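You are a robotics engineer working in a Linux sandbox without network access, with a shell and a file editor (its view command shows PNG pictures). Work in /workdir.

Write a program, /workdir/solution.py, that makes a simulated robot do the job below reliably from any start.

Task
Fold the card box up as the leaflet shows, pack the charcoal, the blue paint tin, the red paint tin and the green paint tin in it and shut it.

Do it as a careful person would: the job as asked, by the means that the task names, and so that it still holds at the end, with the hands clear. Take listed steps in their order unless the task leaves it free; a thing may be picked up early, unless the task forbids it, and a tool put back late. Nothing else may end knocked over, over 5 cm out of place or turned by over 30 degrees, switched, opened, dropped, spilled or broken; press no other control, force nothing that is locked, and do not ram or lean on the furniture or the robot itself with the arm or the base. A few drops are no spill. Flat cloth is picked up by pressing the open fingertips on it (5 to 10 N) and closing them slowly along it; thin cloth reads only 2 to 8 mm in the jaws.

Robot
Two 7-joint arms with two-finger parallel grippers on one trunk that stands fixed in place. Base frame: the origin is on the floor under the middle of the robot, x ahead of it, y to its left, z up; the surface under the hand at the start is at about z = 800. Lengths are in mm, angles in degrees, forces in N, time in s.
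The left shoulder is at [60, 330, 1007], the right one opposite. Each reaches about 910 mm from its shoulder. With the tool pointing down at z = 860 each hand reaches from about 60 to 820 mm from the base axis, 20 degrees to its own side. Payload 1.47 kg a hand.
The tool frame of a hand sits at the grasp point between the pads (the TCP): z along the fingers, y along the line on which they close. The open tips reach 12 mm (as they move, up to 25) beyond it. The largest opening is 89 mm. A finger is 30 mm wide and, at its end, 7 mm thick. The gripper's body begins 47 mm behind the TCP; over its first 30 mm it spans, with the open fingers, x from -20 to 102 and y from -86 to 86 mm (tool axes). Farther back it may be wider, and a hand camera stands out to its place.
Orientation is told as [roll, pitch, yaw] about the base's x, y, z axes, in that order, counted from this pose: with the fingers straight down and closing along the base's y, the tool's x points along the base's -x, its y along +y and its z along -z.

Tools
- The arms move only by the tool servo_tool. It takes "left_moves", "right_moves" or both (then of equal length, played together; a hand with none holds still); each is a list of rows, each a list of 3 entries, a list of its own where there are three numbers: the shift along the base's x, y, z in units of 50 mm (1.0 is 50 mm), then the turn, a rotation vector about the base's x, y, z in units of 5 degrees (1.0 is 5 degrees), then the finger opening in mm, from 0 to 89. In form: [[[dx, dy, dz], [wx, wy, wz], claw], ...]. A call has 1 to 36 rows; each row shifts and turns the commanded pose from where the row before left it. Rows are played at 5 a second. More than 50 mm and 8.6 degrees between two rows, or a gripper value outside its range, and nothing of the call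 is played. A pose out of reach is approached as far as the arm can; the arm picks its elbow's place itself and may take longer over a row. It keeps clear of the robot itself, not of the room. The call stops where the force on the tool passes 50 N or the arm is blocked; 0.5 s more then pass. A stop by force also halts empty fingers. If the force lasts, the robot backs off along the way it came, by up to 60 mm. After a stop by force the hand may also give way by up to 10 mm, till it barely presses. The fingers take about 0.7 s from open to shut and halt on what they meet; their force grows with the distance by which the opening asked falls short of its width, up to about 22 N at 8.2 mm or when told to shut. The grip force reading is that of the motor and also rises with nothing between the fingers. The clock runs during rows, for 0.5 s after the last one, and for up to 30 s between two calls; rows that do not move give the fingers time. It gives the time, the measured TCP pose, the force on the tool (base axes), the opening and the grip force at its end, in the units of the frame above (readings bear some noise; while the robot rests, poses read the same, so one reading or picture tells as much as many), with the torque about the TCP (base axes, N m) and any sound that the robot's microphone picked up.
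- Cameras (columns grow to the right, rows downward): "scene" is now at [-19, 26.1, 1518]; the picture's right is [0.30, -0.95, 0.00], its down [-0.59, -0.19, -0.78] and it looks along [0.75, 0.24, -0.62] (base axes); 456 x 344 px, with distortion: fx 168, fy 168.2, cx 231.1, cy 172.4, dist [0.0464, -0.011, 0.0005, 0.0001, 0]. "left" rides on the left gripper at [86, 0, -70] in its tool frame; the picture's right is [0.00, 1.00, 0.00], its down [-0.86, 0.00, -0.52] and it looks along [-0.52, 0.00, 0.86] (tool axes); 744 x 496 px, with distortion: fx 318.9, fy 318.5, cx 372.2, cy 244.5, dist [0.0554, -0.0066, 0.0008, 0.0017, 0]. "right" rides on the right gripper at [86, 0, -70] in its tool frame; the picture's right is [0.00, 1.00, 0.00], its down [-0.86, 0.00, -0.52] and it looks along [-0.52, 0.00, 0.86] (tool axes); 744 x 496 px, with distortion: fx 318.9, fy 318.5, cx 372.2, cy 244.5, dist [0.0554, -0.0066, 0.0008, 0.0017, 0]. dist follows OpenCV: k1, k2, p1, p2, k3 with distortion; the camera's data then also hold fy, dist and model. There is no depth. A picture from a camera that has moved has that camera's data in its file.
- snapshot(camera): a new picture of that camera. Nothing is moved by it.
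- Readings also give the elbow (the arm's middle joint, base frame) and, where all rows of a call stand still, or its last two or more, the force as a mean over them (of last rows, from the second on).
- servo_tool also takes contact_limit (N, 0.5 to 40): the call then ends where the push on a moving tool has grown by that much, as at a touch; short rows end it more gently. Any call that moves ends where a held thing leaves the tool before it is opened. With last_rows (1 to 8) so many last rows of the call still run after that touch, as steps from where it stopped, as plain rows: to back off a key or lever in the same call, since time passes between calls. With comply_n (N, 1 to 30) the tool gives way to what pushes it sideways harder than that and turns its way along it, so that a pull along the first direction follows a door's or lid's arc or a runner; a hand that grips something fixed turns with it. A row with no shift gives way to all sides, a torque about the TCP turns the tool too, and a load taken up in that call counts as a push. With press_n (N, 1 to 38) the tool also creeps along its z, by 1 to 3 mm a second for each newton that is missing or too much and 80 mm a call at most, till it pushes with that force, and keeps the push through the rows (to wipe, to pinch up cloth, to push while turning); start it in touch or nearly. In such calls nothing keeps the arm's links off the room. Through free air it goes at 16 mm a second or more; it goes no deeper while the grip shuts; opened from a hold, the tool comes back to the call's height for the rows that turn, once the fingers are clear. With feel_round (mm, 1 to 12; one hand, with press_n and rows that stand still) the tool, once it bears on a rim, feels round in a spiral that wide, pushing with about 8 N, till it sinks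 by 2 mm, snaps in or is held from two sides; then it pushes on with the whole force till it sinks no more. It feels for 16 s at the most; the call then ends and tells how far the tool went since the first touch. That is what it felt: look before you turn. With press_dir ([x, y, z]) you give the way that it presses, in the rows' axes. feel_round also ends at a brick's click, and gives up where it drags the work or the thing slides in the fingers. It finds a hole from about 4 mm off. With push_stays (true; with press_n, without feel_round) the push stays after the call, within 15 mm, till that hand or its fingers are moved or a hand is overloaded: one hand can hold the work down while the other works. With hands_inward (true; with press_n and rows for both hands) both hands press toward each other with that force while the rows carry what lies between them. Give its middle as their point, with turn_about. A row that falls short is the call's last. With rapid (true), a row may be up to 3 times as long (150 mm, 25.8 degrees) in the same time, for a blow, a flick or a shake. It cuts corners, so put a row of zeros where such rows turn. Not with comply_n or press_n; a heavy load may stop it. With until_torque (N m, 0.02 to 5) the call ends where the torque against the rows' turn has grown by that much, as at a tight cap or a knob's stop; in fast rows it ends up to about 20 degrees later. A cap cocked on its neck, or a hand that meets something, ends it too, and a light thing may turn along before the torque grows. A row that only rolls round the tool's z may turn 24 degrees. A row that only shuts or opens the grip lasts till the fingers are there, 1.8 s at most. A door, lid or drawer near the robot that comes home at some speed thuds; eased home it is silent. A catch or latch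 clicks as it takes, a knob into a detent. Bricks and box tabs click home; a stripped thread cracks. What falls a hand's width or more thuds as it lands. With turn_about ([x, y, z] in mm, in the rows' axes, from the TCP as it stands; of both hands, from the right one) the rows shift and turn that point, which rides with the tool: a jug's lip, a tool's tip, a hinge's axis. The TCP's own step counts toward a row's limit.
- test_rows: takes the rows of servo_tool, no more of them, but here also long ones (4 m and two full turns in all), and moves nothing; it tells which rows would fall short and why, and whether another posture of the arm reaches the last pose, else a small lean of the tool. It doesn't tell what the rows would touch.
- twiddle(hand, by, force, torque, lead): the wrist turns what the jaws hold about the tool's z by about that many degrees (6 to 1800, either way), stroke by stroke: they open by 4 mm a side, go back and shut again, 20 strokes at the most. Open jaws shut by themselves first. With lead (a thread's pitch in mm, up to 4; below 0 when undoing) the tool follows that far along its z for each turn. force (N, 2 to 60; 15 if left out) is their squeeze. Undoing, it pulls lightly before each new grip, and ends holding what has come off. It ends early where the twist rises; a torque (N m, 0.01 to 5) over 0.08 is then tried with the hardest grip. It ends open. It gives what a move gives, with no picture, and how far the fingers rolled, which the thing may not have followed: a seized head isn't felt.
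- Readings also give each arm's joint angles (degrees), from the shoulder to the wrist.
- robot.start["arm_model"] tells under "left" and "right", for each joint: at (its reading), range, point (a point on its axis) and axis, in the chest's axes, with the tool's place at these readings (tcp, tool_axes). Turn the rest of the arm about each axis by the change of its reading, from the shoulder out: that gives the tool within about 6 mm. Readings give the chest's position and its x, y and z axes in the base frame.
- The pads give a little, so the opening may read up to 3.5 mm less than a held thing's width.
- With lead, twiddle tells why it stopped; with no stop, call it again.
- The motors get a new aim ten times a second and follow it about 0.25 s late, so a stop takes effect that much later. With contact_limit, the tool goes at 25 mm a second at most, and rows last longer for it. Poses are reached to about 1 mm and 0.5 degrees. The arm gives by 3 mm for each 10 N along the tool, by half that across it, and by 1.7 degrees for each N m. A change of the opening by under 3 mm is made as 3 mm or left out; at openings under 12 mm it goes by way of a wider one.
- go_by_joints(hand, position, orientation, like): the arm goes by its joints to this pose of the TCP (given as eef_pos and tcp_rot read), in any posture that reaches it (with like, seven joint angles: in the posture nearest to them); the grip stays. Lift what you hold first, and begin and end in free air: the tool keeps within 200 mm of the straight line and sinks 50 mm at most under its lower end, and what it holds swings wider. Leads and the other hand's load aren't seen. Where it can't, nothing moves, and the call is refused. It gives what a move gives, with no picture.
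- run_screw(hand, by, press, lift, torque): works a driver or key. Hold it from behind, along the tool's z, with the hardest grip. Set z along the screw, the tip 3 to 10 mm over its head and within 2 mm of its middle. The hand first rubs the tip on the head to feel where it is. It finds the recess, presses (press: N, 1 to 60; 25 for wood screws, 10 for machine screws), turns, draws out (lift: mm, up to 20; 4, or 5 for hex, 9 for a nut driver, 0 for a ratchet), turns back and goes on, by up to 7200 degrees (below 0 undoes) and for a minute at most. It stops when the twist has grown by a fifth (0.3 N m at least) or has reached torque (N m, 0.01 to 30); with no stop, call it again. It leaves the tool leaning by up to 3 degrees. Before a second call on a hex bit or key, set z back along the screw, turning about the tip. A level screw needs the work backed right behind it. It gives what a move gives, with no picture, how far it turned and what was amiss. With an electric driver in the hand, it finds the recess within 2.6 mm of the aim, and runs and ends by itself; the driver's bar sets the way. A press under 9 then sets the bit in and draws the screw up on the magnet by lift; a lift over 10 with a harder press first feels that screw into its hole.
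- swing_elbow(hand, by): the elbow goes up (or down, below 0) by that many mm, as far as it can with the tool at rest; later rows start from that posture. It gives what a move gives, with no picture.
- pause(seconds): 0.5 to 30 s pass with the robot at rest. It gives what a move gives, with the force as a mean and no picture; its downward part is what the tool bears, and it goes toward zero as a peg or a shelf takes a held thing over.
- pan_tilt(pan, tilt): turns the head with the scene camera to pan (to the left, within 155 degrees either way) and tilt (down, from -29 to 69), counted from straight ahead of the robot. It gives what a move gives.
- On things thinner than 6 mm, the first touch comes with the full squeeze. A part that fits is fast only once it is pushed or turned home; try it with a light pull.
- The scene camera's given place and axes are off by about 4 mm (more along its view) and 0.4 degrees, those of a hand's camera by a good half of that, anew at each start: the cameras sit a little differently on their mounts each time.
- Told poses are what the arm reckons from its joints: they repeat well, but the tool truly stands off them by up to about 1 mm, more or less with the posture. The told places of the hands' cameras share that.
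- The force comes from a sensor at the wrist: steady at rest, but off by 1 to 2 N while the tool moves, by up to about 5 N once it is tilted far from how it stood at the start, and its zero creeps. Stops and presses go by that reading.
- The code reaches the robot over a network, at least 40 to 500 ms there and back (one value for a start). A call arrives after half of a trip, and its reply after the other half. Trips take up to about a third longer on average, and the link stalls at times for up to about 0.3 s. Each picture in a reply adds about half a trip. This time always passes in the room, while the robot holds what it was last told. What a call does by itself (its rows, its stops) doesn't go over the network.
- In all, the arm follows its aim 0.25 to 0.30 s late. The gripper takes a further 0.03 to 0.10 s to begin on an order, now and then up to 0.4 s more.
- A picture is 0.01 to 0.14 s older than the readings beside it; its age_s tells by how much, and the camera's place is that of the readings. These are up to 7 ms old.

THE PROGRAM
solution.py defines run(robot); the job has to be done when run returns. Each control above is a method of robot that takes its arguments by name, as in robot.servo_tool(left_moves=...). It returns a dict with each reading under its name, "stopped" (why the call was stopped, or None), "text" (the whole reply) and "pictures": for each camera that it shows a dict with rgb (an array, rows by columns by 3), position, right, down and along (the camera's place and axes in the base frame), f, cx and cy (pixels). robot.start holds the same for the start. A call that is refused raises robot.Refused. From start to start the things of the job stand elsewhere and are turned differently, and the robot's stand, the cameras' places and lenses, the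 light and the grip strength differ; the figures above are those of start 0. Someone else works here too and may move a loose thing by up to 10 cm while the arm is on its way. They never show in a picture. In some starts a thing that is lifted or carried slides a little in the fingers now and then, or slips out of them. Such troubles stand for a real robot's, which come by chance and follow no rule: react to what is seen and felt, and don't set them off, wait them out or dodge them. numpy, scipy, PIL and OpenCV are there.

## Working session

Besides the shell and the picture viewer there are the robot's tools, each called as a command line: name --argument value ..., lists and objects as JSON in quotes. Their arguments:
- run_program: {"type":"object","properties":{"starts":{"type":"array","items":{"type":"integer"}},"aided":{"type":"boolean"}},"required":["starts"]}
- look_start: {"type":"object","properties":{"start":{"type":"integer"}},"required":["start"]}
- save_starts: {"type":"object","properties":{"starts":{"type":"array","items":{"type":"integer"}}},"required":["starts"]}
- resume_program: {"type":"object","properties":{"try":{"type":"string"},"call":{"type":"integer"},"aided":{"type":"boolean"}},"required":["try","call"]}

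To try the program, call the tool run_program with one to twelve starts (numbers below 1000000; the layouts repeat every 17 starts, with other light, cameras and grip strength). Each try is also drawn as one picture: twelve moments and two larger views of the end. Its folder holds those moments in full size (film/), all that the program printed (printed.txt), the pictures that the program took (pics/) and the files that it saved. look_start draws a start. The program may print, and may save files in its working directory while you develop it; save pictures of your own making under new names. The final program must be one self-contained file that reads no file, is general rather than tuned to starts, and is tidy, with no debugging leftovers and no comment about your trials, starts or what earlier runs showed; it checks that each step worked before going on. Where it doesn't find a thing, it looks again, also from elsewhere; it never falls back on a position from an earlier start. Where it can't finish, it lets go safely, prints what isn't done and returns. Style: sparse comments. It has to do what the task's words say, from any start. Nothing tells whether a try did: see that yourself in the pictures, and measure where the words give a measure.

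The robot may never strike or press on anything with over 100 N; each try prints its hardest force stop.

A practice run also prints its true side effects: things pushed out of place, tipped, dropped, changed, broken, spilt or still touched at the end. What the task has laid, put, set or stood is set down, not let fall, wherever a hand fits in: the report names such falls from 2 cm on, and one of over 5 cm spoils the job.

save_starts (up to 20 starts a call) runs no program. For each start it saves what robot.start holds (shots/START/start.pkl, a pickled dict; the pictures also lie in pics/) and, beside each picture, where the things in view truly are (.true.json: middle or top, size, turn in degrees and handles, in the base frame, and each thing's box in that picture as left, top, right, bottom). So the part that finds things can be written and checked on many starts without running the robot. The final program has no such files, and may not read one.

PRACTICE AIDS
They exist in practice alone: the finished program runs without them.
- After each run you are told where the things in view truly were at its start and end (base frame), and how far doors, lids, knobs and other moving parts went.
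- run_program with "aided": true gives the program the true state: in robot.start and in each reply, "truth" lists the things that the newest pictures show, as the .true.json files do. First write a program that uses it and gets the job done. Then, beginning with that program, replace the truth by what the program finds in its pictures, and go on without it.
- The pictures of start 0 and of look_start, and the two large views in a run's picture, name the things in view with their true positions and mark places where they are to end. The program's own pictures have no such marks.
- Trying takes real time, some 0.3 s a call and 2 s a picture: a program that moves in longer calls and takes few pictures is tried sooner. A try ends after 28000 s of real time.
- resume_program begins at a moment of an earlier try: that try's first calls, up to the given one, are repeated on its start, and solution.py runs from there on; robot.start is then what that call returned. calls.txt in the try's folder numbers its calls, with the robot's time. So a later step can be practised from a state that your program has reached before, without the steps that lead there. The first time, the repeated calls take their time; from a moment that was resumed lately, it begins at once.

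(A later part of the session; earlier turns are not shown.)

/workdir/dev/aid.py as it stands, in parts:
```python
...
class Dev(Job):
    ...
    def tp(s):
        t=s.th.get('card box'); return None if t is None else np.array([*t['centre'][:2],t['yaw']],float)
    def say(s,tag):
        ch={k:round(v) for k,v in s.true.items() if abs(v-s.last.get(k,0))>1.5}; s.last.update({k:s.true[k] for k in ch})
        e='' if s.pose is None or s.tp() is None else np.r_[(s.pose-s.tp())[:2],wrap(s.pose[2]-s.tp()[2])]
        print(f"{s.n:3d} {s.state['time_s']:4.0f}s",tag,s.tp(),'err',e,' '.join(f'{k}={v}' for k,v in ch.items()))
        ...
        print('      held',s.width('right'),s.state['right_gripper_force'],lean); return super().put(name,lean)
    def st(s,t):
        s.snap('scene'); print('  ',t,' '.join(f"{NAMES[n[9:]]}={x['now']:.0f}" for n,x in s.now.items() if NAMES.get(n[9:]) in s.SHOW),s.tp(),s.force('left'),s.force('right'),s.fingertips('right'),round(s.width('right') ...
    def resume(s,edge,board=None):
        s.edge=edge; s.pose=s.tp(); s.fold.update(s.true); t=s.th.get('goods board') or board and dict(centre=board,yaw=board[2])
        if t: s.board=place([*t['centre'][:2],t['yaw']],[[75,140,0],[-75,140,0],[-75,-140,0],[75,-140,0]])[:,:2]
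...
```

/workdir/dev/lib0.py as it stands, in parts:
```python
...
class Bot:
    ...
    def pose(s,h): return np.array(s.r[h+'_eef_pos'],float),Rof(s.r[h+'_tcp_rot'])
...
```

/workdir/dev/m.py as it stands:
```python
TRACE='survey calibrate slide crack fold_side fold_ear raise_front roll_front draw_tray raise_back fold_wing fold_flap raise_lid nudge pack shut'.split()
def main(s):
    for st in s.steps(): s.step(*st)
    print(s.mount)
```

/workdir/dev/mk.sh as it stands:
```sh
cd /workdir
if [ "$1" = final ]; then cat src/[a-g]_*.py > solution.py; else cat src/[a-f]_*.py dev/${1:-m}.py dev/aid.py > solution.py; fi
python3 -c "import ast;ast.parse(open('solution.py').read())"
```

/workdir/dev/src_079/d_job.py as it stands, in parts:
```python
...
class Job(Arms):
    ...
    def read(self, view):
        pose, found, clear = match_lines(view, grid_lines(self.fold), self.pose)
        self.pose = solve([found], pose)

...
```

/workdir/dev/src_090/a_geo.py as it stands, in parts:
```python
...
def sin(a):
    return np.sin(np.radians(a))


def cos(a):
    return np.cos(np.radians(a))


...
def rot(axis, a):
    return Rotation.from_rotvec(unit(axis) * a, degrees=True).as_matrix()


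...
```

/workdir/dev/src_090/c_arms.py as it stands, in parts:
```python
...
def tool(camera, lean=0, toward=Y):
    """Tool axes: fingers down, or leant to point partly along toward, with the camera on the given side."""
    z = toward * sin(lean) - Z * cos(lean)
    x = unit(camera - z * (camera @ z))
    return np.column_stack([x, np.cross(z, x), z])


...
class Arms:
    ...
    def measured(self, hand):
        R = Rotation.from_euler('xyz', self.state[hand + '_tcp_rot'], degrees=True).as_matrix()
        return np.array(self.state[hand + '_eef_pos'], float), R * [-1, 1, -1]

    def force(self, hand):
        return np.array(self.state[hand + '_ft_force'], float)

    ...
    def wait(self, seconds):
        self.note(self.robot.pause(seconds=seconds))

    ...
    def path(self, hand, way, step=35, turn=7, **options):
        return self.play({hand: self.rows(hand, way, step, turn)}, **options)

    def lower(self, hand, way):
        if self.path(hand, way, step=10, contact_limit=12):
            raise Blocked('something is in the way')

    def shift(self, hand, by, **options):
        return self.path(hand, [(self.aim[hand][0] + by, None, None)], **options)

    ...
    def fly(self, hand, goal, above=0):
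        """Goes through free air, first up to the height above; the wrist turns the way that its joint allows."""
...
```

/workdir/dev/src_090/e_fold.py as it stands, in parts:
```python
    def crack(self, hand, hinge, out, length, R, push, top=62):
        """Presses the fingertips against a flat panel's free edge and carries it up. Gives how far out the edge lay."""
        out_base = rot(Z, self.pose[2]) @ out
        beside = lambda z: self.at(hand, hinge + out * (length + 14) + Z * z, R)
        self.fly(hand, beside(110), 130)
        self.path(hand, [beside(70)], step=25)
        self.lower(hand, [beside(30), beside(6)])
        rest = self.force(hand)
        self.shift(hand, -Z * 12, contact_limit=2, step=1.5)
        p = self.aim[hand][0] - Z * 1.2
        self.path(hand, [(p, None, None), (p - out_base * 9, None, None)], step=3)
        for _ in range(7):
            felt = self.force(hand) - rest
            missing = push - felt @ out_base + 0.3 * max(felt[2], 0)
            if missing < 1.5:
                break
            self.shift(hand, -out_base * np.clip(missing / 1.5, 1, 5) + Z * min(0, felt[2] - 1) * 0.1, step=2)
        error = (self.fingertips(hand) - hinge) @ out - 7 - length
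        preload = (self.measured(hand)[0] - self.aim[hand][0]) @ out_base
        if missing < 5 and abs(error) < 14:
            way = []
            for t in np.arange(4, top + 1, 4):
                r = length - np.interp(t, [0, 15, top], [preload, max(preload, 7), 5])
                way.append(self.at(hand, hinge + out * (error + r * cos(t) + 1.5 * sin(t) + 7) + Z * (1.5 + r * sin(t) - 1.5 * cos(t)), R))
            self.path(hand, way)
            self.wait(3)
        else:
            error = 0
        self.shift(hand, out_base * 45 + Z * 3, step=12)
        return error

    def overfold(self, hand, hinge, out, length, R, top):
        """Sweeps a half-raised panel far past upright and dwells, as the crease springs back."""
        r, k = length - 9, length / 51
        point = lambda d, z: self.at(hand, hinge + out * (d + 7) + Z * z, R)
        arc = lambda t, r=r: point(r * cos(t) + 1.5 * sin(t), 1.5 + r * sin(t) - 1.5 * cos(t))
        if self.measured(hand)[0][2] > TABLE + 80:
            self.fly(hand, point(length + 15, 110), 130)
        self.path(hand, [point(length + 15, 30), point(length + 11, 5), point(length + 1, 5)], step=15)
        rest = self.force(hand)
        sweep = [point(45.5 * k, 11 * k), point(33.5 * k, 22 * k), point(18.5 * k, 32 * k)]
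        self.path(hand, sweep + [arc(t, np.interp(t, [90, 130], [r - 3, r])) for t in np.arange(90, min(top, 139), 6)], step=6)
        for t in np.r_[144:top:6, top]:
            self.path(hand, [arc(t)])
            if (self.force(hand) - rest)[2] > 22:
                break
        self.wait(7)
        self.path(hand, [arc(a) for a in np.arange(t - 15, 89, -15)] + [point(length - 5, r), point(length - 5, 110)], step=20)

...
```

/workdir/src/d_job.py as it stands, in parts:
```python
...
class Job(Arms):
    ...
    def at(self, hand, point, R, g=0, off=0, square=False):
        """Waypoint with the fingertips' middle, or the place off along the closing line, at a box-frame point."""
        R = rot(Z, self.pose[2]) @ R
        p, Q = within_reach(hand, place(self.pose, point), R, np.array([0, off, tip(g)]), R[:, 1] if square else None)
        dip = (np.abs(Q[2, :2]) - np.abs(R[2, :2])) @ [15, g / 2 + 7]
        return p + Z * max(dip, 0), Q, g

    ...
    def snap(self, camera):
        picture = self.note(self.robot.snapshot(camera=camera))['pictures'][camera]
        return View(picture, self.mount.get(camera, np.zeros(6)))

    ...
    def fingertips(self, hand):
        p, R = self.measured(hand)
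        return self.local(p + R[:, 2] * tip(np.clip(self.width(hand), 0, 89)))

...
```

resume_program --try "091_start102" --call 57 --aided true

```text
start 102: the program ran to its end; ended at 123 s after 3 calls; force stops 0; side effects: paint parcel is still touched; picture: runs/100_start102/film.png
truly, at the start (base frame, mm): card box middle [488.0, 347.0, 801.0], turned -11.0 degrees; charcoal middle [700.0, -52.0, 819.0], turned 57.0 degrees; card box inside top [488.0, 348.0, 803.0], turned -11.0 degrees; blue paint tin middle [518.0, 38.0, 819.0], turned 44.0 degrees; red paint tin middle [610.0, 58.0, 819.0], turned 59.0 degrees; green paint tin middle [618.0, -36.0, 819.0], turned 74.0 degrees; tube tray middle [410.0, -500.0, 815.0], turned 90.0 degrees; paint tube middle [506.0, -543.0, 812.0], turned 84.0 degrees; card box left front ear middle [352.0, 264.0, 801.0], turned to -0.0 degrees (shut 90.0, open 0.0); card box left side middle [373.0, 369.0, 801.0], turned to 0.0 degrees (shut 90.0, open 0.0); card box front wall middle [467.0, 241.0, 801.0], turned to -0.0 degrees (shut 90.0, open 0.0); paint tube middle [554.0, -543.0, 812.0], turned 95.0 degrees; card box wall top middle [462.0, 213.0, 801.0], turned to -0.0 degrees (shut 90.0, open 0.0); card box inner wall middle [456.0, 185.0, 801.0], turned to -0.0 degrees (shut 90.0, open 0.0); paint tube middle [602.0, -543.0, 812.0], turned 84.0 degrees; card box left back ear middle [394.0, 474.0, 801.0], turned to 0.0 degrees (shut 90.0, open 0.0)
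truly, at the end (base frame, mm): card box middle [493.0, 362.0, 801.0], turned 1.0 degrees; card box inside top [493.0, 363.0, 803.0], turned 1.0 degrees; blue paint tin middle [518.0, 38.0, 819.0], turned 44.0 degrees; card box front wall middle [494.0, 254.0, 802.0], turned to 0.0 degrees (shut 90.0, open 0.0); card box left side middle [376.0, 360.0, 802.0], turned to 0.1 degrees (shut 90.0, open 0.0); card box wall top middle [495.0, 225.0, 802.0], turned to -0.0 degrees (shut 90.0, open 0.0); card box left front ear middle [377.0, 253.0, 802.0], turned to 0.0 degrees (shut 90.0, open 0.0); card box inner wall middle [495.0, 197.0, 802.0], turned to 0.0 degrees (shut 90.0, open 0.0); card box right front ear middle [611.0, 256.0, 802.0], turned to 0.0 degrees (shut 90.0, open 0.0); card box right side middle [610.0, 363.0, 802.0], turned to 0.0 degrees (shut 90.0, open 0.0); card box left back ear middle [375.0, 467.0, 802.0], turned to 0.0 degrees (shut 90.0, open 0.0); card box back wall middle [492.0, 469.0, 802.0], turned to 0.0 degrees (shut 90.0, open 0.0); card box right back ear middle [609.0, 470.0, 802.0], turned to 0.0 degrees (shut 90.0, open 0.0); card box left lid wing middle [384.0, 573.0, 802.0], turned to 0.0 degrees (shut 90.0, open 0.0); card box lid middle [490.0, 571.0, 802.0], turned to -0.0 degrees (shut 90.0, open 0.0); card box right lid wing middle [597.0, 576.0, 802.0], turned to 0.0 degrees (shut 90.0, open 0.0)
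truly, parts that move: card box left front ear turns from 90 (shut) to 0 (open) degrees: -0 at the start, -0 to -0 on the way, 0 at the end; card box left side turns from 90 (shut) to 0 (open) degrees: 0 at the start, 0 to 0.1 on the way, 0.1 at the end; card box front wall turns from 90 (shut) to 0 (open) degrees: -0 at the start, -0 to -0 on the way, 0 at the end; card box wall top turns from 90 (shut) to 0 (open) degrees: -0 at the start, -0 to -0 on the way, -0 at the end; card box inner wall turns from 90 (shut) to 0 (open) degrees: -0 at the start, -0 to -0 on the way, 0 at the end; card box left back ear turns from 90 (shut) to 0 (open) degrees: 0 at the start, 0 to 0 on the way, 0 at the end; card box right front ear turns from 90 (shut) to 0 (open) degrees: 0 at the start, 0 to 0 on the way, 0 at the end; card box right side turns from 90 (shut) to 0 (open) degrees: 0 at the start, 0 to 0 on the way, 0 at the end
```

```bash
cd /workdir; cat runs/100_start102/trace.txt | cut -c1-200
```

```text
  1  122s x [493. 362.   1.] err [0. 0. 0.] 
   L[-122.8  -14.5   39.9] [0.2, 0.1, -89.1] [-0.03, 0.0, -0.01] side-=0 [493. 362.   1.] [ 0.1  0.2 -0.1] [ 0.7 -1.8 31. ] [ -1.2 -40.2   5.1] 0.0
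time_s: 121.8
left_eef_pos: [370.4, 345.3, 863.2]
left_tcp_rot: [0.2, 0.1, -89.1]
left_ft_force: [0.1, 0.2, -0.1]
left_torque: [-0.03, 0.0, -0.01]
left_grip_width: 0.0
left_gripper_force: 22.4
left_joint angles: [-4.9, -22.1, 2.2, 157.3, 1.1, 44.6, 87.3]
left_elbow: [-1.0, 322.9, 1297.9]
right_eef_pos: [492.2, 307.7, 823.6]
right_tcp_rot: [-37.2, 1.3, -179.6]
right_ft_force: [0.7, -1.8, 31.0]
right_still pressing with: 32
right_torque: [0.07, 0.26, 0.15]
right_grip_width: 0.0
right_gripper_force: 22.5
right_joint angles: [41.2, 54.3, 17.1, 74.0, 22.6, 25.5, 28.8]
right_elbow: [251.0, -142.0, 1136.9]
left joints allow a turn about the tool's z of: [310.0, -130.0]
chest position: [-0.6, -0.3, 1007.0]
chest axes: [[1.0, 0.0, 0.0005], [0.0, 1.0, 0.0004], [-0.0005, -0.0004, 1.0]]
head pan, tilt: [15.2, 49.7]
```

```bash
cd /workdir; cat > dev/t1.py <<'E'
TRACE=[]
def trial(self,hand,hinge,out,length,R,push,dt,sink):
        out_base = rot(Z, self.pose[2]) @ out; top=62
        beside = lambda z: self.at(hand, hinge + out * (length + 14) + Z * z, R)
        self.path(hand, [beside(14),beside(6)],step=10)
        rest = self.force(hand)
        self.shift(hand, -Z * 12, contact_limit=2, step=1.5)
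        p = self.aim[hand][0] - Z * 1.2
        self.path(hand, [(p, None, None), (p - out_base * 9, None, None)], step=3)
        for _ in range(7):
            felt = self.force(hand) - rest
            missing = push - felt @ out_base + 0.3 * max(felt[2], 0)
            if missing < 1.5:
                break
            self.shift(hand, -out_base * np.clip(missing / 1.5, 1, 5) + Z * min(0, felt[2] - 1) * 0.1, step=2)
        error = (self.fingertips(hand) - hinge) @ out - 7 - length
        preload = (self.measured(hand)[0] - self.aim[hand][0]) @ out_base
        way = []; a0=self.aim[hand][0]
        for t in np.arange(dt, 12.1, dt):
                r = length - np.interp(t, [0, 15, top], [preload, max(preload, 7), 5])
                way.append(self.at(hand, hinge + out * (error + r * cos(t) + 1.5 * sin(t) + 7) + Z * (1.5 + r * sin(t) - 1.5 * cos(t)), R))
        self.path(hand, way); f=self.force(hand)-rest; z=self.fingertips(hand)[2]; self.snap('scene')
        print(push,dt,'felt',felt,f'pre {preload:.1f} err {error:.1f}',way[0][0]-a0,'->',f,f'z {z:.1f}',self.true['side-'],self.tp())
        self.shift(hand, out_base * 20 + Z * 3, step=12)
def main(s):
    s.snap('scene'); s.resume(320,(610,0,59)); s.say('x'); s.holding['right']=(0,-40)
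    s.fly('left',s.at('left',[-157,-14,60],tool(Y)),130)
    for k in range(3):
      for push,dt in ((14,4),(14,2),(14,1),(10,4),(10,1),(18,4),(18,1)):
        s.pose=s.tp(); trial(s,'left',np.array([-91.5,-14,0]),-X,51,tool(Y),push,dt,0)
        if s.true['side-']>3: s.path('left',[s.at('left',[-135,-14,25],tool(Y)),s.at('left',[-135,-14,2],tool(Y))]+[(None,None,None)]*8+[s.at('left',[-135,-14,14],tool(Y))],step=10)
E
sh dev/mk.sh t1
```

```text
(no output)
```

resume_program --try "091_start102" --call 49 --aided true

```text
start 102: the program ran to its end; ended at 319 s after 165 calls; force stops 0; side effects: paint parcel is still touched; picture: runs/101_start102/film.png
truly, at the start (base frame, mm): card box middle [488.0, 347.0, 801.0], turned -11.0 degrees; charcoal middle [700.0, -52.0, 819.0], turned 57.0 degrees; card box inside top [488.0, 348.0, 803.0], turned -11.0 degrees; blue paint tin middle [518.0, 38.0, 819.0], turned 44.0 degrees; red paint tin middle [610.0, 58.0, 819.0], turned 59.0 degrees; green paint tin middle [618.0, -36.0, 819.0], turned 74.0 degrees; tube tray middle [410.0, -500.0, 815.0], turned 90.0 degrees; paint tube middle [506.0, -543.0, 812.0], turned 84.0 degrees; card box left front ear middle [352.0, 264.0, 801.0], turned to -0.0 degrees (shut 90.0, open 0.0); card box left side middle [373.0, 369.0, 801.0], turned to 0.0 degrees (shut 90.0, open 0.0); card box front wall middle [467.0, 241.0, 801.0], turned to -0.0 degrees (shut 90.0, open 0.0); paint tube middle [554.0, -543.0, 812.0], turned 95.0 degrees; card box wall top middle [462.0, 213.0, 801.0], turned to -0.0 degrees (shut 90.0, open 0.0); card box inner wall middle [456.0, 185.0, 801.0], turned to -0.0 degrees (shut 90.0, open 0.0); paint tube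 middle [602.0, -543.0, 812.0], turned 84.0 degrees; card box left back ear middle [394.0, 474.0, 801.0], turned to 0.0 degrees (shut 90.0, open 0.0)
truly, at the end (base frame, mm): card box middle [499.0, 361.0, 801.0], turned -1.0 degrees; card box inside top [499.0, 363.0, 803.0], turned -1.0 degrees; blue paint tin middle [518.0, 38.0, 819.0], turned 44.0 degrees; red paint tin middle [610.0, 58.0, 819.0], turned 59.0 degrees; card box left side middle [382.0, 363.0, 802.0], turned to 0.1 degrees (shut 90.0, open 0.0); card box front wall middle [498.0, 254.0, 802.0], turned to 0.1 degrees (shut 90.0, open 0.0); card box wall top middle [497.0, 225.0, 802.0], turned to -0.0 degrees (shut 90.0, open 0.0); card box left front ear middle [381.0, 255.0, 802.0], turned to 0.0 degrees (shut 90.0, open 0.0); card box inner wall middle [497.0, 197.0, 802.0], turned to 0.0 degrees (shut 90.0, open 0.0); card box left back ear middle [383.0, 469.0, 802.0], turned to 0.0 degrees (shut 90.0, open 0.0); card box right front ear middle [615.0, 252.0, 802.0], turned to 0.0 degrees (shut 90.0, open 0.0); card box right side middle [616.0, 360.0, 802.0], turned to 0.0 degrees (shut 90.0, open 0.0); card box back wall middle [500.0, 469.0, 801.0], turned to 0.0 degrees (shut 90.0, open 0.0); card box right back ear middle [617.0, 467.0, 802.0], turned to 0.0 degrees (shut 90.0, open 0.0); card box left lid wing middle [395.0, 575.0, 802.0], turned to 0.0 degrees (shut 90.0, open 0.0); card box lid middle [501.0, 571.0, 801.0], turned to -0.0 degrees (shut 90.0, open 0.0)
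truly, parts that move: card box left front ear turns from 90 (shut) to 0 (open) degrees: -0 at the start, -0 to -0 on the way, 0 at the end; card box left side turns from 90 (shut) to 0 (open) degrees: 0 at the start, 0 to 5.3 on the way, 0.1 at the end; card box front wall turns from 90 (shut) to 0 (open) degrees: -0 at the start, -0 to 0.1 on the way, 0.1 at the end; card box wall top turns from 90 (shut) to 0 (open) degrees: -0 at the start, -0 to -0 on the way, -0 at the end; card box inner wall turns from 90 (shut) to 0 (open) degrees: -0 at the start, -0 to -0 on the way, 0 at the end; card box left back ear turns from 90 (shut) to 0 (open) degrees: 0 at the start, 0 to 0 on the way, 0 at the end; card box right front ear turns from 90 (shut) to 0 (open) degrees: 0 at the start, 0 to 0 on the way, 0 at the end; card box right side turns from 90 (shut) to 0 (open) degrees: 0 at the start, 0 to 0 on the way, 0 at the end
```

```bash
cd /workdir; cat runs/101_start102/trace.txt | cut -c1-200
```

```text
  1  104s x [490. 361.   1.] err [0. 0. 0.] 
14 4 felt [-18.5   0.9  14.4] pre 7.4 err -2.1 [-0.4  1.7  3.2] -> [-9.1 -1.  -0.8] z 5.1 4.9 [492. 362.   1.]
14 2 felt [-18.4   0.9  14.7] pre 7.2 err -1.4 [-0.5  0.2  1.9] -> [-11.4   0.6  -0.4] z 5.4 5.2 [492. 362.   1.]
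14 1 felt [-18.3   0.8  14.6] pre 7.3 err -1.6 [-0.6  0.9  0.8] -> [-9.7 -1.6 -0.2] z 5.4 5.0 [493. 362.   1.]
10 4 felt [-13.6  -0.5  11.1] pre 4.5 err -0.6 [ 0.4 -0.1  3.6] -> [-10.    1.5  -1. ] z 5.2 5.3 [493. 362.   1.]
10 1 felt [-13.5  -0.4  11.3] pre 4.6 err -1.0 [-0.2  0.1  1. ] -> [-9.8 -1.2 -0.7] z 5.4 5.1 [493. 362.   1.]
18 4 felt [-22.5  -0.8  16.9] pre 9.9 err -1.5 [-0.5 -0.   2.7] -> [-12.6   0.5  -0.3] z 3.7 3.0 [495. 362.   0.]
18 1 felt [-22.9  -0.2  16.7] pre 9.0 err -1.9 [-0.7  0.6  0.7] -> [-13.9   0.8  -0.4] z 3.4 3.1 [495. 362.   0.]
14 4 felt [-17.7   0.8  11.8] pre 6.9 err -1.9 [-0.5  0.5  2.9] -> [-11.8  -1.2  -0.4] z 5.1 4.7 [495. 362.   0.]
14 2 felt [-18.6   1.4  14.1] pre 7.0 err -2.3 [-0.6  0.3  1.6] -> [-12.    1.2  -0.5] z 5.0 4.7 [496. 362.   0.]
14 1 felt [-17.8   0.8  12. ] pre 6.6 err -1.4 [-0.4 -0.2  0.8] -> [-12.2   1.2  -0.8] z 4.9 4.5 [496. 362.   0.]
10 4 felt [-13.8  -0.8  12. ] pre 4.9 err -1.3 [ 0.3 -0.1  3.1] -> [-11.2   1.7  -0.1] z 5.2 4.8 [496. 362.   0.]
10 1 felt [-14.2  -0.8  12. ] pre 4.6 err -1.0 [-0.2 -0.5  1. ] -> [-11.1   1.6  -0.5] z 5.0 5.0 [496. 362.   0.]
18 4 felt [-23.5   2.   16.9] pre 9.1 err -2.3 [-0.7  0.6  3.1] -> [-13.9  -0.5  -0.4] z 4.0 3.3 [498. 361.   0.]
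18 1 felt [-22.2  -0.7  16.6] pre 9.1 err -1.8 [-0.7 -0.1  0.7] -> [-14.5  -0.2  -0.4] z 3.7 2.7 [498. 361.   0.]
14 4 felt [-19.1  -0.4  14.1] pre 6.7 err -1.5 [-0.4 -0.1  2.9] -> [-11.7  -0.2  -0.7] z 4.2 4.1 [498. 361.   0.]
14 2 felt [-17.2  -2.   12.9] pre 6.4 err -1.9 [-0.3  0.1  1.7] -> [-11.9   0.9  -0.3] z 4.8 4.4 [498. 361.  -1.]
14 1 felt [-18.    1.   11.5] pre 6.7 err -2.4 [-0.4  0.2  0.7] -> [-12.    1.1  -0.6] z 4.5 4.1 [498. 361.  -1.]
10 4 felt [-14.3  -0.1  11.7] pre 5.0 err -1.8 [ 0.2 -0.5  3.3] -> [-10.1   2.   -0.8] z 5.0 4.8 [498. 361.  -1.]
10 1 felt [-14.7  -0.5  11.9] pre 4.4 err -1.5 [-0.2  0.2  1.1] -> [-10.7   1.8  -0.6] z 5.2 5.0 [498. 361.  -1.]
18 4 felt [-22.1  -0.5  16.6] pre 8.8 err -3.1 [-0.5 -0.5  3. ] -> [-15.4   2.6   0. ] z 3.4 2.8 [499. 361.  -1.]
18 1 felt [-21.3  -0.6  13.7] pre 9.0 err -2.3 [-0.6 -0.9  0.9] -> [-14.3   3.4  -0.2] z 3.5 2.8 [499. 361.  -1.]
```

```bash
cd /workdir; cat > dev/t1.py <<'E'
TRACE=['crack']
def main(s):
    s.snap('scene'); s.resume(320,(610,0,59)); s.SHOW=('side-',); s.say('x'); s.holding['right']=(0,-40)
    p0=s.aim['left'][0]; r=51-7.2
    way=[(p0+[r-r*cos(t)-1.5*sin(t)-0.4,0,1.5+r*sin(t)-1.5*cos(t)],None,None) for t in np.arange(4,63,4)]
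    for a,b in ((0,5),(5,7),(7,15)):
        s.path('left',way[a:b]); s.st(f"L{s.fingertips('left')} {s.state['left_torque']}")
E
sh dev/mk.sh t1
```

```text
(no output)
```

resume_program --try "091_start102" --call 56 --aided true

```text
start 102: the program ran to its end; ended at 124 s after 7 calls; force stops 0; side effects: paint parcel is still touched; picture: runs/102_start102/film.png
truly, at the start (base frame, mm): card box middle [488.0, 347.0, 801.0], turned -11.0 degrees; charcoal middle [700.0, -52.0, 819.0], turned 57.0 degrees; card box inside top [488.0, 348.0, 803.0], turned -11.0 degrees; blue paint tin middle [518.0, 38.0, 819.0], turned 44.0 degrees; red paint tin middle [610.0, 58.0, 819.0], turned 59.0 degrees; green paint tin middle [618.0, -36.0, 819.0], turned 74.0 degrees; tube tray middle [410.0, -500.0, 815.0], turned 90.0 degrees; paint tube middle [506.0, -543.0, 812.0], turned 84.0 degrees; card box left front ear middle [352.0, 264.0, 801.0], turned to -0.0 degrees (shut 90.0, open 0.0); card box left side middle [373.0, 369.0, 801.0], turned to 0.0 degrees (shut 90.0, open 0.0); card box front wall middle [467.0, 241.0, 801.0], turned to -0.0 degrees (shut 90.0, open 0.0); paint tube middle [554.0, -543.0, 812.0], turned 95.0 degrees; card box wall top middle [462.0, 213.0, 801.0], turned to -0.0 degrees (shut 90.0, open 0.0); card box inner wall middle [456.0, 185.0, 801.0], turned to -0.0 degrees (shut 90.0, open 0.0); paint tube middle [602.0, -543.0, 812.0], turned 84.0 degrees; card box left back ear middle [394.0, 474.0, 801.0], turned to 0.0 degrees (shut 90.0, open 0.0)
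truly, at the end (base frame, mm): card box middle [493.0, 362.0, 801.0], turned 1.0 degrees; card box inside top [493.0, 363.0, 803.0], turned 1.0 degrees; blue paint tin middle [518.0, 38.0, 819.0], turned 44.0 degrees; card box front wall middle [495.0, 254.0, 802.0], turned to 0.0 degrees (shut 90.0, open 0.0); card box left side middle [376.0, 360.0, 804.0], turned to 5.1 degrees (shut 90.0, open 0.0); card box wall top middle [495.0, 225.0, 802.0], turned to -0.0 degrees (shut 90.0, open 0.0); card box left front ear middle [378.0, 252.0, 804.0], turned to 0.0 degrees (shut 90.0, open 0.0); card box inner wall middle [496.0, 197.0, 802.0], turned to 0.0 degrees (shut 90.0, open 0.0); card box right front ear middle [612.0, 256.0, 802.0], turned to 0.0 degrees (shut 90.0, open 0.0); card box right side middle [611.0, 363.0, 802.0], turned to 0.0 degrees (shut 90.0, open 0.0); card box left back ear middle [375.0, 467.0, 804.0], turned to 0.0 degrees (shut 90.0, open 0.0); card box back wall middle [492.0, 469.0, 802.0], turned to 0.0 degrees (shut 90.0, open 0.0); card box right back ear middle [609.0, 470.0, 802.0], turned to 0.0 degrees (shut 90.0, open 0.0); card box left lid wing middle [384.0, 573.0, 802.0], turned to 0.0 degrees (shut 90.0, open 0.0); card box lid middle [491.0, 571.0, 802.0], turned to -0.0 degrees (shut 90.0, open 0.0); card box right lid wing middle [597.0, 575.0, 802.0], turned to 0.0 degrees (shut 90.0, open 0.0)
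truly, parts that move: card box left front ear turns from 90 (shut) to 0 (open) degrees: -0 at the start, -0 to -0 on the way, 0 at the end; card box left side turns from 90 (shut) to 0 (open) degrees: 0 at the start, 0 to 17.3 on the way, 5.1 at the end; card box front wall turns from 90 (shut) to 0 (open) degrees: -0 at the start, -0 to -0 on the way, 0 at the end; card box wall top turns from 90 (shut) to 0 (open) degrees: -0 at the start, -0 to -0 on the way, -0 at the end; card box inner wall turns from 90 (shut) to 0 (open) degrees: -0 at the start, -0 to -0 on the way, 0 at the end; card box left back ear turns from 90 (shut) to 0 (open) degrees: 0 at the start, 0 to 0 on the way, 0 at the end; card box right front ear turns from 90 (shut) to 0 (open) degrees: 0 at the start, 0 to 0 on the way, 0 at the end; card box right side turns from 90 (shut) to 0 (open) degrees: 0 at the start, 0 to 0 on the way, 0 at the end
```

```bash
cd /workdir; cat runs/102_start102/trace.txt | cut -c1-200
```

```text
  1  118s x [490. 362.   1.] err [0. 0. 0.] 
   L[-146.   -13.9   10.9] [-0.04, 0.23, 0.02] side-=11 [491. 362.   1.] [-9.7  2.1 -1.1] [ 0.2 -2.1 30.9] [  0.7 -40.4   5.2] 0.0
   L[-144.   -13.7   16. ] [-0.05, 0.28, 0.01] side-=17 [491. 362.   1.] [-11.3   1.5  -0.9] [ 0.4 -1.9 30.9] [  0.9 -40.3   5.2] 0.0
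   L[-120.6  -14.9   38.7] [-0.07, 0.06, 0.0] side-=5 [493. 362.   1.] [0.4 0.5 0.2] [ 1.3 -1.6 30.7] [  2.2 -40.5   5.2] 0.0
```

```bash
cd /workdir; cat > dev/t1.py <<'E'
TRACE=['crack']
def main(s):
    s.snap('scene'); s.resume(320,(610,0,59)); s.SHOW=('side-',); s.say('x'); s.holding['right']=(0,-40)
    p0=s.aim['left'][0]; r0=51-7.2
    R=lambda t: 51-np.interp(t,[0,15,62],[7.2,7.2,5])
    way=[(p0+[r0-R(t)*cos(t)-1.5*sin(t)-0.4,0,1.5+R(t)*sin(t)-1.5*cos(t)],None,None) for t in np.arange(2,63,2)]
    for a,b in ((0,13),(13,16),(16,19),(19,31)):
        s.path('left',way[a:b]); s.st(f"L{s.fingertips('left')} {s.state['left_torque']}")
E
sh dev/mk.sh t1
```

```text
(no output)
```

resume_program --try "091_start102" --call 56 --aided true

```text
start 102: the program ran to its end; ended at 128 s after 9 calls; force stops 0; side effects: paint parcel is still touched; paint parcel left side is still touched; picture: runs/103_start102/film.png
truly, at the start (base frame, mm): card box middle [488.0, 347.0, 801.0], turned -11.0 degrees; charcoal middle [700.0, -52.0, 819.0], turned 57.0 degrees; card box inside top [488.0, 348.0, 803.0], turned -11.0 degrees; blue paint tin middle [518.0, 38.0, 819.0], turned 44.0 degrees; red paint tin middle [610.0, 58.0, 819.0], turned 59.0 degrees; green paint tin middle [618.0, -36.0, 819.0], turned 74.0 degrees; tube tray middle [410.0, -500.0, 815.0], turned 90.0 degrees; paint tube middle [506.0, -543.0, 812.0], turned 84.0 degrees; card box left front ear middle [352.0, 264.0, 801.0], turned to -0.0 degrees (shut 90.0, open 0.0); card box left side middle [373.0, 369.0, 801.0], turned to 0.0 degrees (shut 90.0, open 0.0); card box front wall middle [467.0, 241.0, 801.0], turned to -0.0 degrees (shut 90.0, open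 0.0); paint tube middle [554.0, -543.0, 812.0], turned 95.0 degrees; card box wall top middle [462.0, 213.0, 801.0], turned to -0.0 degrees (shut 90.0, open 0.0); card box inner wall middle [456.0, 185.0, 801.0], turned to -0.0 degrees (shut 90.0, open 0.0); paint tube middle [602.0, -543.0, 812.0], turned 84.0 degrees; card box left back ear middle [394.0, 474.0, 801.0], turned to 0.0 degrees (shut 90.0, open 0.0)
truly, at the end (base frame, mm): card box middle [493.0, 362.0, 801.0], turned 1.0 degrees; card box inside top [492.0, 363.0, 803.0], turned 1.0 degrees; blue paint tin middle [518.0, 38.0, 819.0], turned 44.0 degrees; card box left side middle [386.0, 360.0, 822.0], turned to 54.7 degrees (shut 90.0, open 0.0); card box front wall middle [494.0, 254.0, 802.0], turned to 0.1 degrees (shut 90.0, open 0.0); card box wall top middle [494.0, 225.0, 802.0], turned to -0.0 degrees (shut 90.0, open 0.0); card box left front ear middle [388.0, 253.0, 822.0], turned to 0.0 degrees (shut 90.0, open 0.0); card box inner wall middle [495.0, 197.0, 802.0], turned to 0.0 degrees (shut 90.0, open 0.0); card box left back ear middle [385.0, 467.0, 822.0], turned to 0.0 degrees (shut 90.0, open 0.0); card box right front ear middle [611.0, 256.0, 802.0], turned to 0.0 degrees (shut 90.0, open 0.0); card box right side middle [610.0, 363.0, 802.0], turned to 0.0 degrees (shut 90.0, open 0.0); card box back wall middle [491.0, 469.0, 802.0], turned to 0.0 degrees (shut 90.0, open 0.0); card box right back ear middle [608.0, 470.0, 802.0], turned to 0.0 degrees (shut 90.0, open 0.0); card box left lid wing middle [383.0, 573.0, 802.0], turned to 0.0 degrees (shut 90.0, open 0.0); card box lid middle [489.0, 571.0, 802.0], turned to -0.0 degrees (shut 90.0, open 0.0); card box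 right lid wing middle [596.0, 576.0, 802.0], turned to 0.0 degrees (shut 90.0, open 0.0)
truly, parts that move: card box left front ear turns from 90 (shut) to 0 (open) degrees: -0 at the start, -0 to -0 on the way, 0 at the end; card box left side turns from 90 (shut) to 0 (open) degrees: 0 at the start, 0 to 54.7 on the way, 54.7 at the end; card box front wall turns from 90 (shut) to 0 (open) degrees: -0 at the start, -0 to 0.1 on the way, 0.1 at the end; card box wall top turns from 90 (shut) to 0 (open) degrees: -0 at the start, -0 to -0 on the way, -0 at the end; card box inner wall turns from 90 (shut) to 0 (open) degrees: -0 at the start, -0 to -0 on the way, 0 at the end; card box left back ear turns from 90 (shut) to 0 (open) degrees: 0 at the start, 0 to 0 on the way, 0 at the end; card box right front ear turns from 90 (shut) to 0 (open) degrees: 0 at the start, 0 to 0 on the way, 0 at the end; card box right side turns from 90 (shut) to 0 (open) degrees: 0 at the start, 0 to 0 on the way, 0 at the end
```

```bash
cd /workdir; cat runs/103_start102/trace.txt | cut -c1-200
```

```text
  1  118s x [490. 362.   1.] err [0. 0. 0.] 
   L[-143.8  -13.8   15.5] [0.01, 0.22, -0.01] side-=16 [492. 362.   1.] [-10.3   1.3  -1.1] [ 0.6 -1.4 30.3] [  1.4 -40.5   5.2] 0.0
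   L[-142.1  -13.6   19.6] [-0.02, 0.19, 0.01] side-=21 [492. 362.   1.] [-9.8  1.8 -0.8] [ 0.1 -2.  30.9] [  1.5 -40.4   5.2] 0.0
   L[-139.6  -13.7   24.1] [0.0, 0.25, 0.0] side-=26 [492. 362.   1.] [-11.8   1.1   1.2] [ 0.3 -1.8 30.7] [  1.5 -40.4   5.2] 0.0
   L[-123.1  -13.6   42.1] [0.01, 0.23, -0.01] side-=55 [493. 362.   1.] [-10.5   2.1   8.3] [ 0.5 -1.4 30.4] [  1.6 -40.4   5.2] 0.0
```

```bash
cd /workdir
python3 - <<'E'
s=open('src/e_fold.py').read()
a=s.index("    def crack("); b=s.index("    def overfold(")
new='''    def crack(self, hand, hinge, out, length, R, push, top=62):
        """Presses the fingertips against a flat panel's free edge and carries it up. Gives how far out the edge lay."""
        out_base = rot(Z, self.pose[2]) @ out
        beside = lambda z: self.at(hand, hinge + out * (length + 14) + Z * z, R)
        self.fly(hand, beside(110), 130)
        self.path(hand, [beside(70)], step=25)
        for _ in range(2):
            self.lower(hand, [beside(30), beside(6)])
            rest = self.force(hand)
            self.shift(hand, -Z * 12, contact_limit=2, step=1.5)
            p = self.aim[hand][0] - Z * 1.2
            self.path(hand, [(p, None, None), (p - out_base * 9, None, None)], step=3)
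            for _ in range(7):
                felt = self.force(hand) - rest
                missing = push - felt @ out_base + 0.3 * max(felt[2], 0)
                if missing < 1.5:
                    break
                self.shift(hand, -out_base * np.clip(missing / 1.5, 1, 5) + Z * min(0, felt[2] - 1) * 0.1, step=2)
            error = (self.fingertips(hand) - hinge) @ out - 7 - length
            preload = (self.measured(hand)[0] - self.aim[hand][0]) @ out_base
            if missing > 5 or abs(error) > 14:
                self.shift(hand, out_base * 45 + Z * 3, step=12)
                break
            way, firm = [], max(preload, 7) + 2
            for t in np.r_[2:40:2, 40:top + 1:4]:
                r = length - np.interp(t, [0, 16, 34, top], [preload, firm, firm, 5])
                way.append(self.at(hand, hinge + out * (error + r * cos(t) + 1.5 * sin(t) + 7) + Z * (1.5 + r * sin(t) - 1.5 * cos(t)), R))
            self.path(hand, way)
            self.wait(3)
            carried = np.linalg.norm(self.force(hand) - rest) > 2
            self.shift(hand, out_base * 45 + Z * 3, step=12)
            if carried:
                return error
        return 0.

'''
open('src/e_fold.py','w').write(s[:a]+new+s[b:])
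s=open('dev/m.py').read().replace("nudge pack shut","nudge pack tuck_flap shut")
open('dev/m.py','w').write(s)
s=open('dev/aid.py').read()
s=s.replace("    def st(s,t):","""    def wait(s,t):
        super().wait(t)
        if t==3: print('      carried',s.force('left'),s.force('right'))
    def st(s,t):""")
open('dev/aid.py','w').write(s)
E
sh dev/mk.sh m
```

```text
(no output)
```

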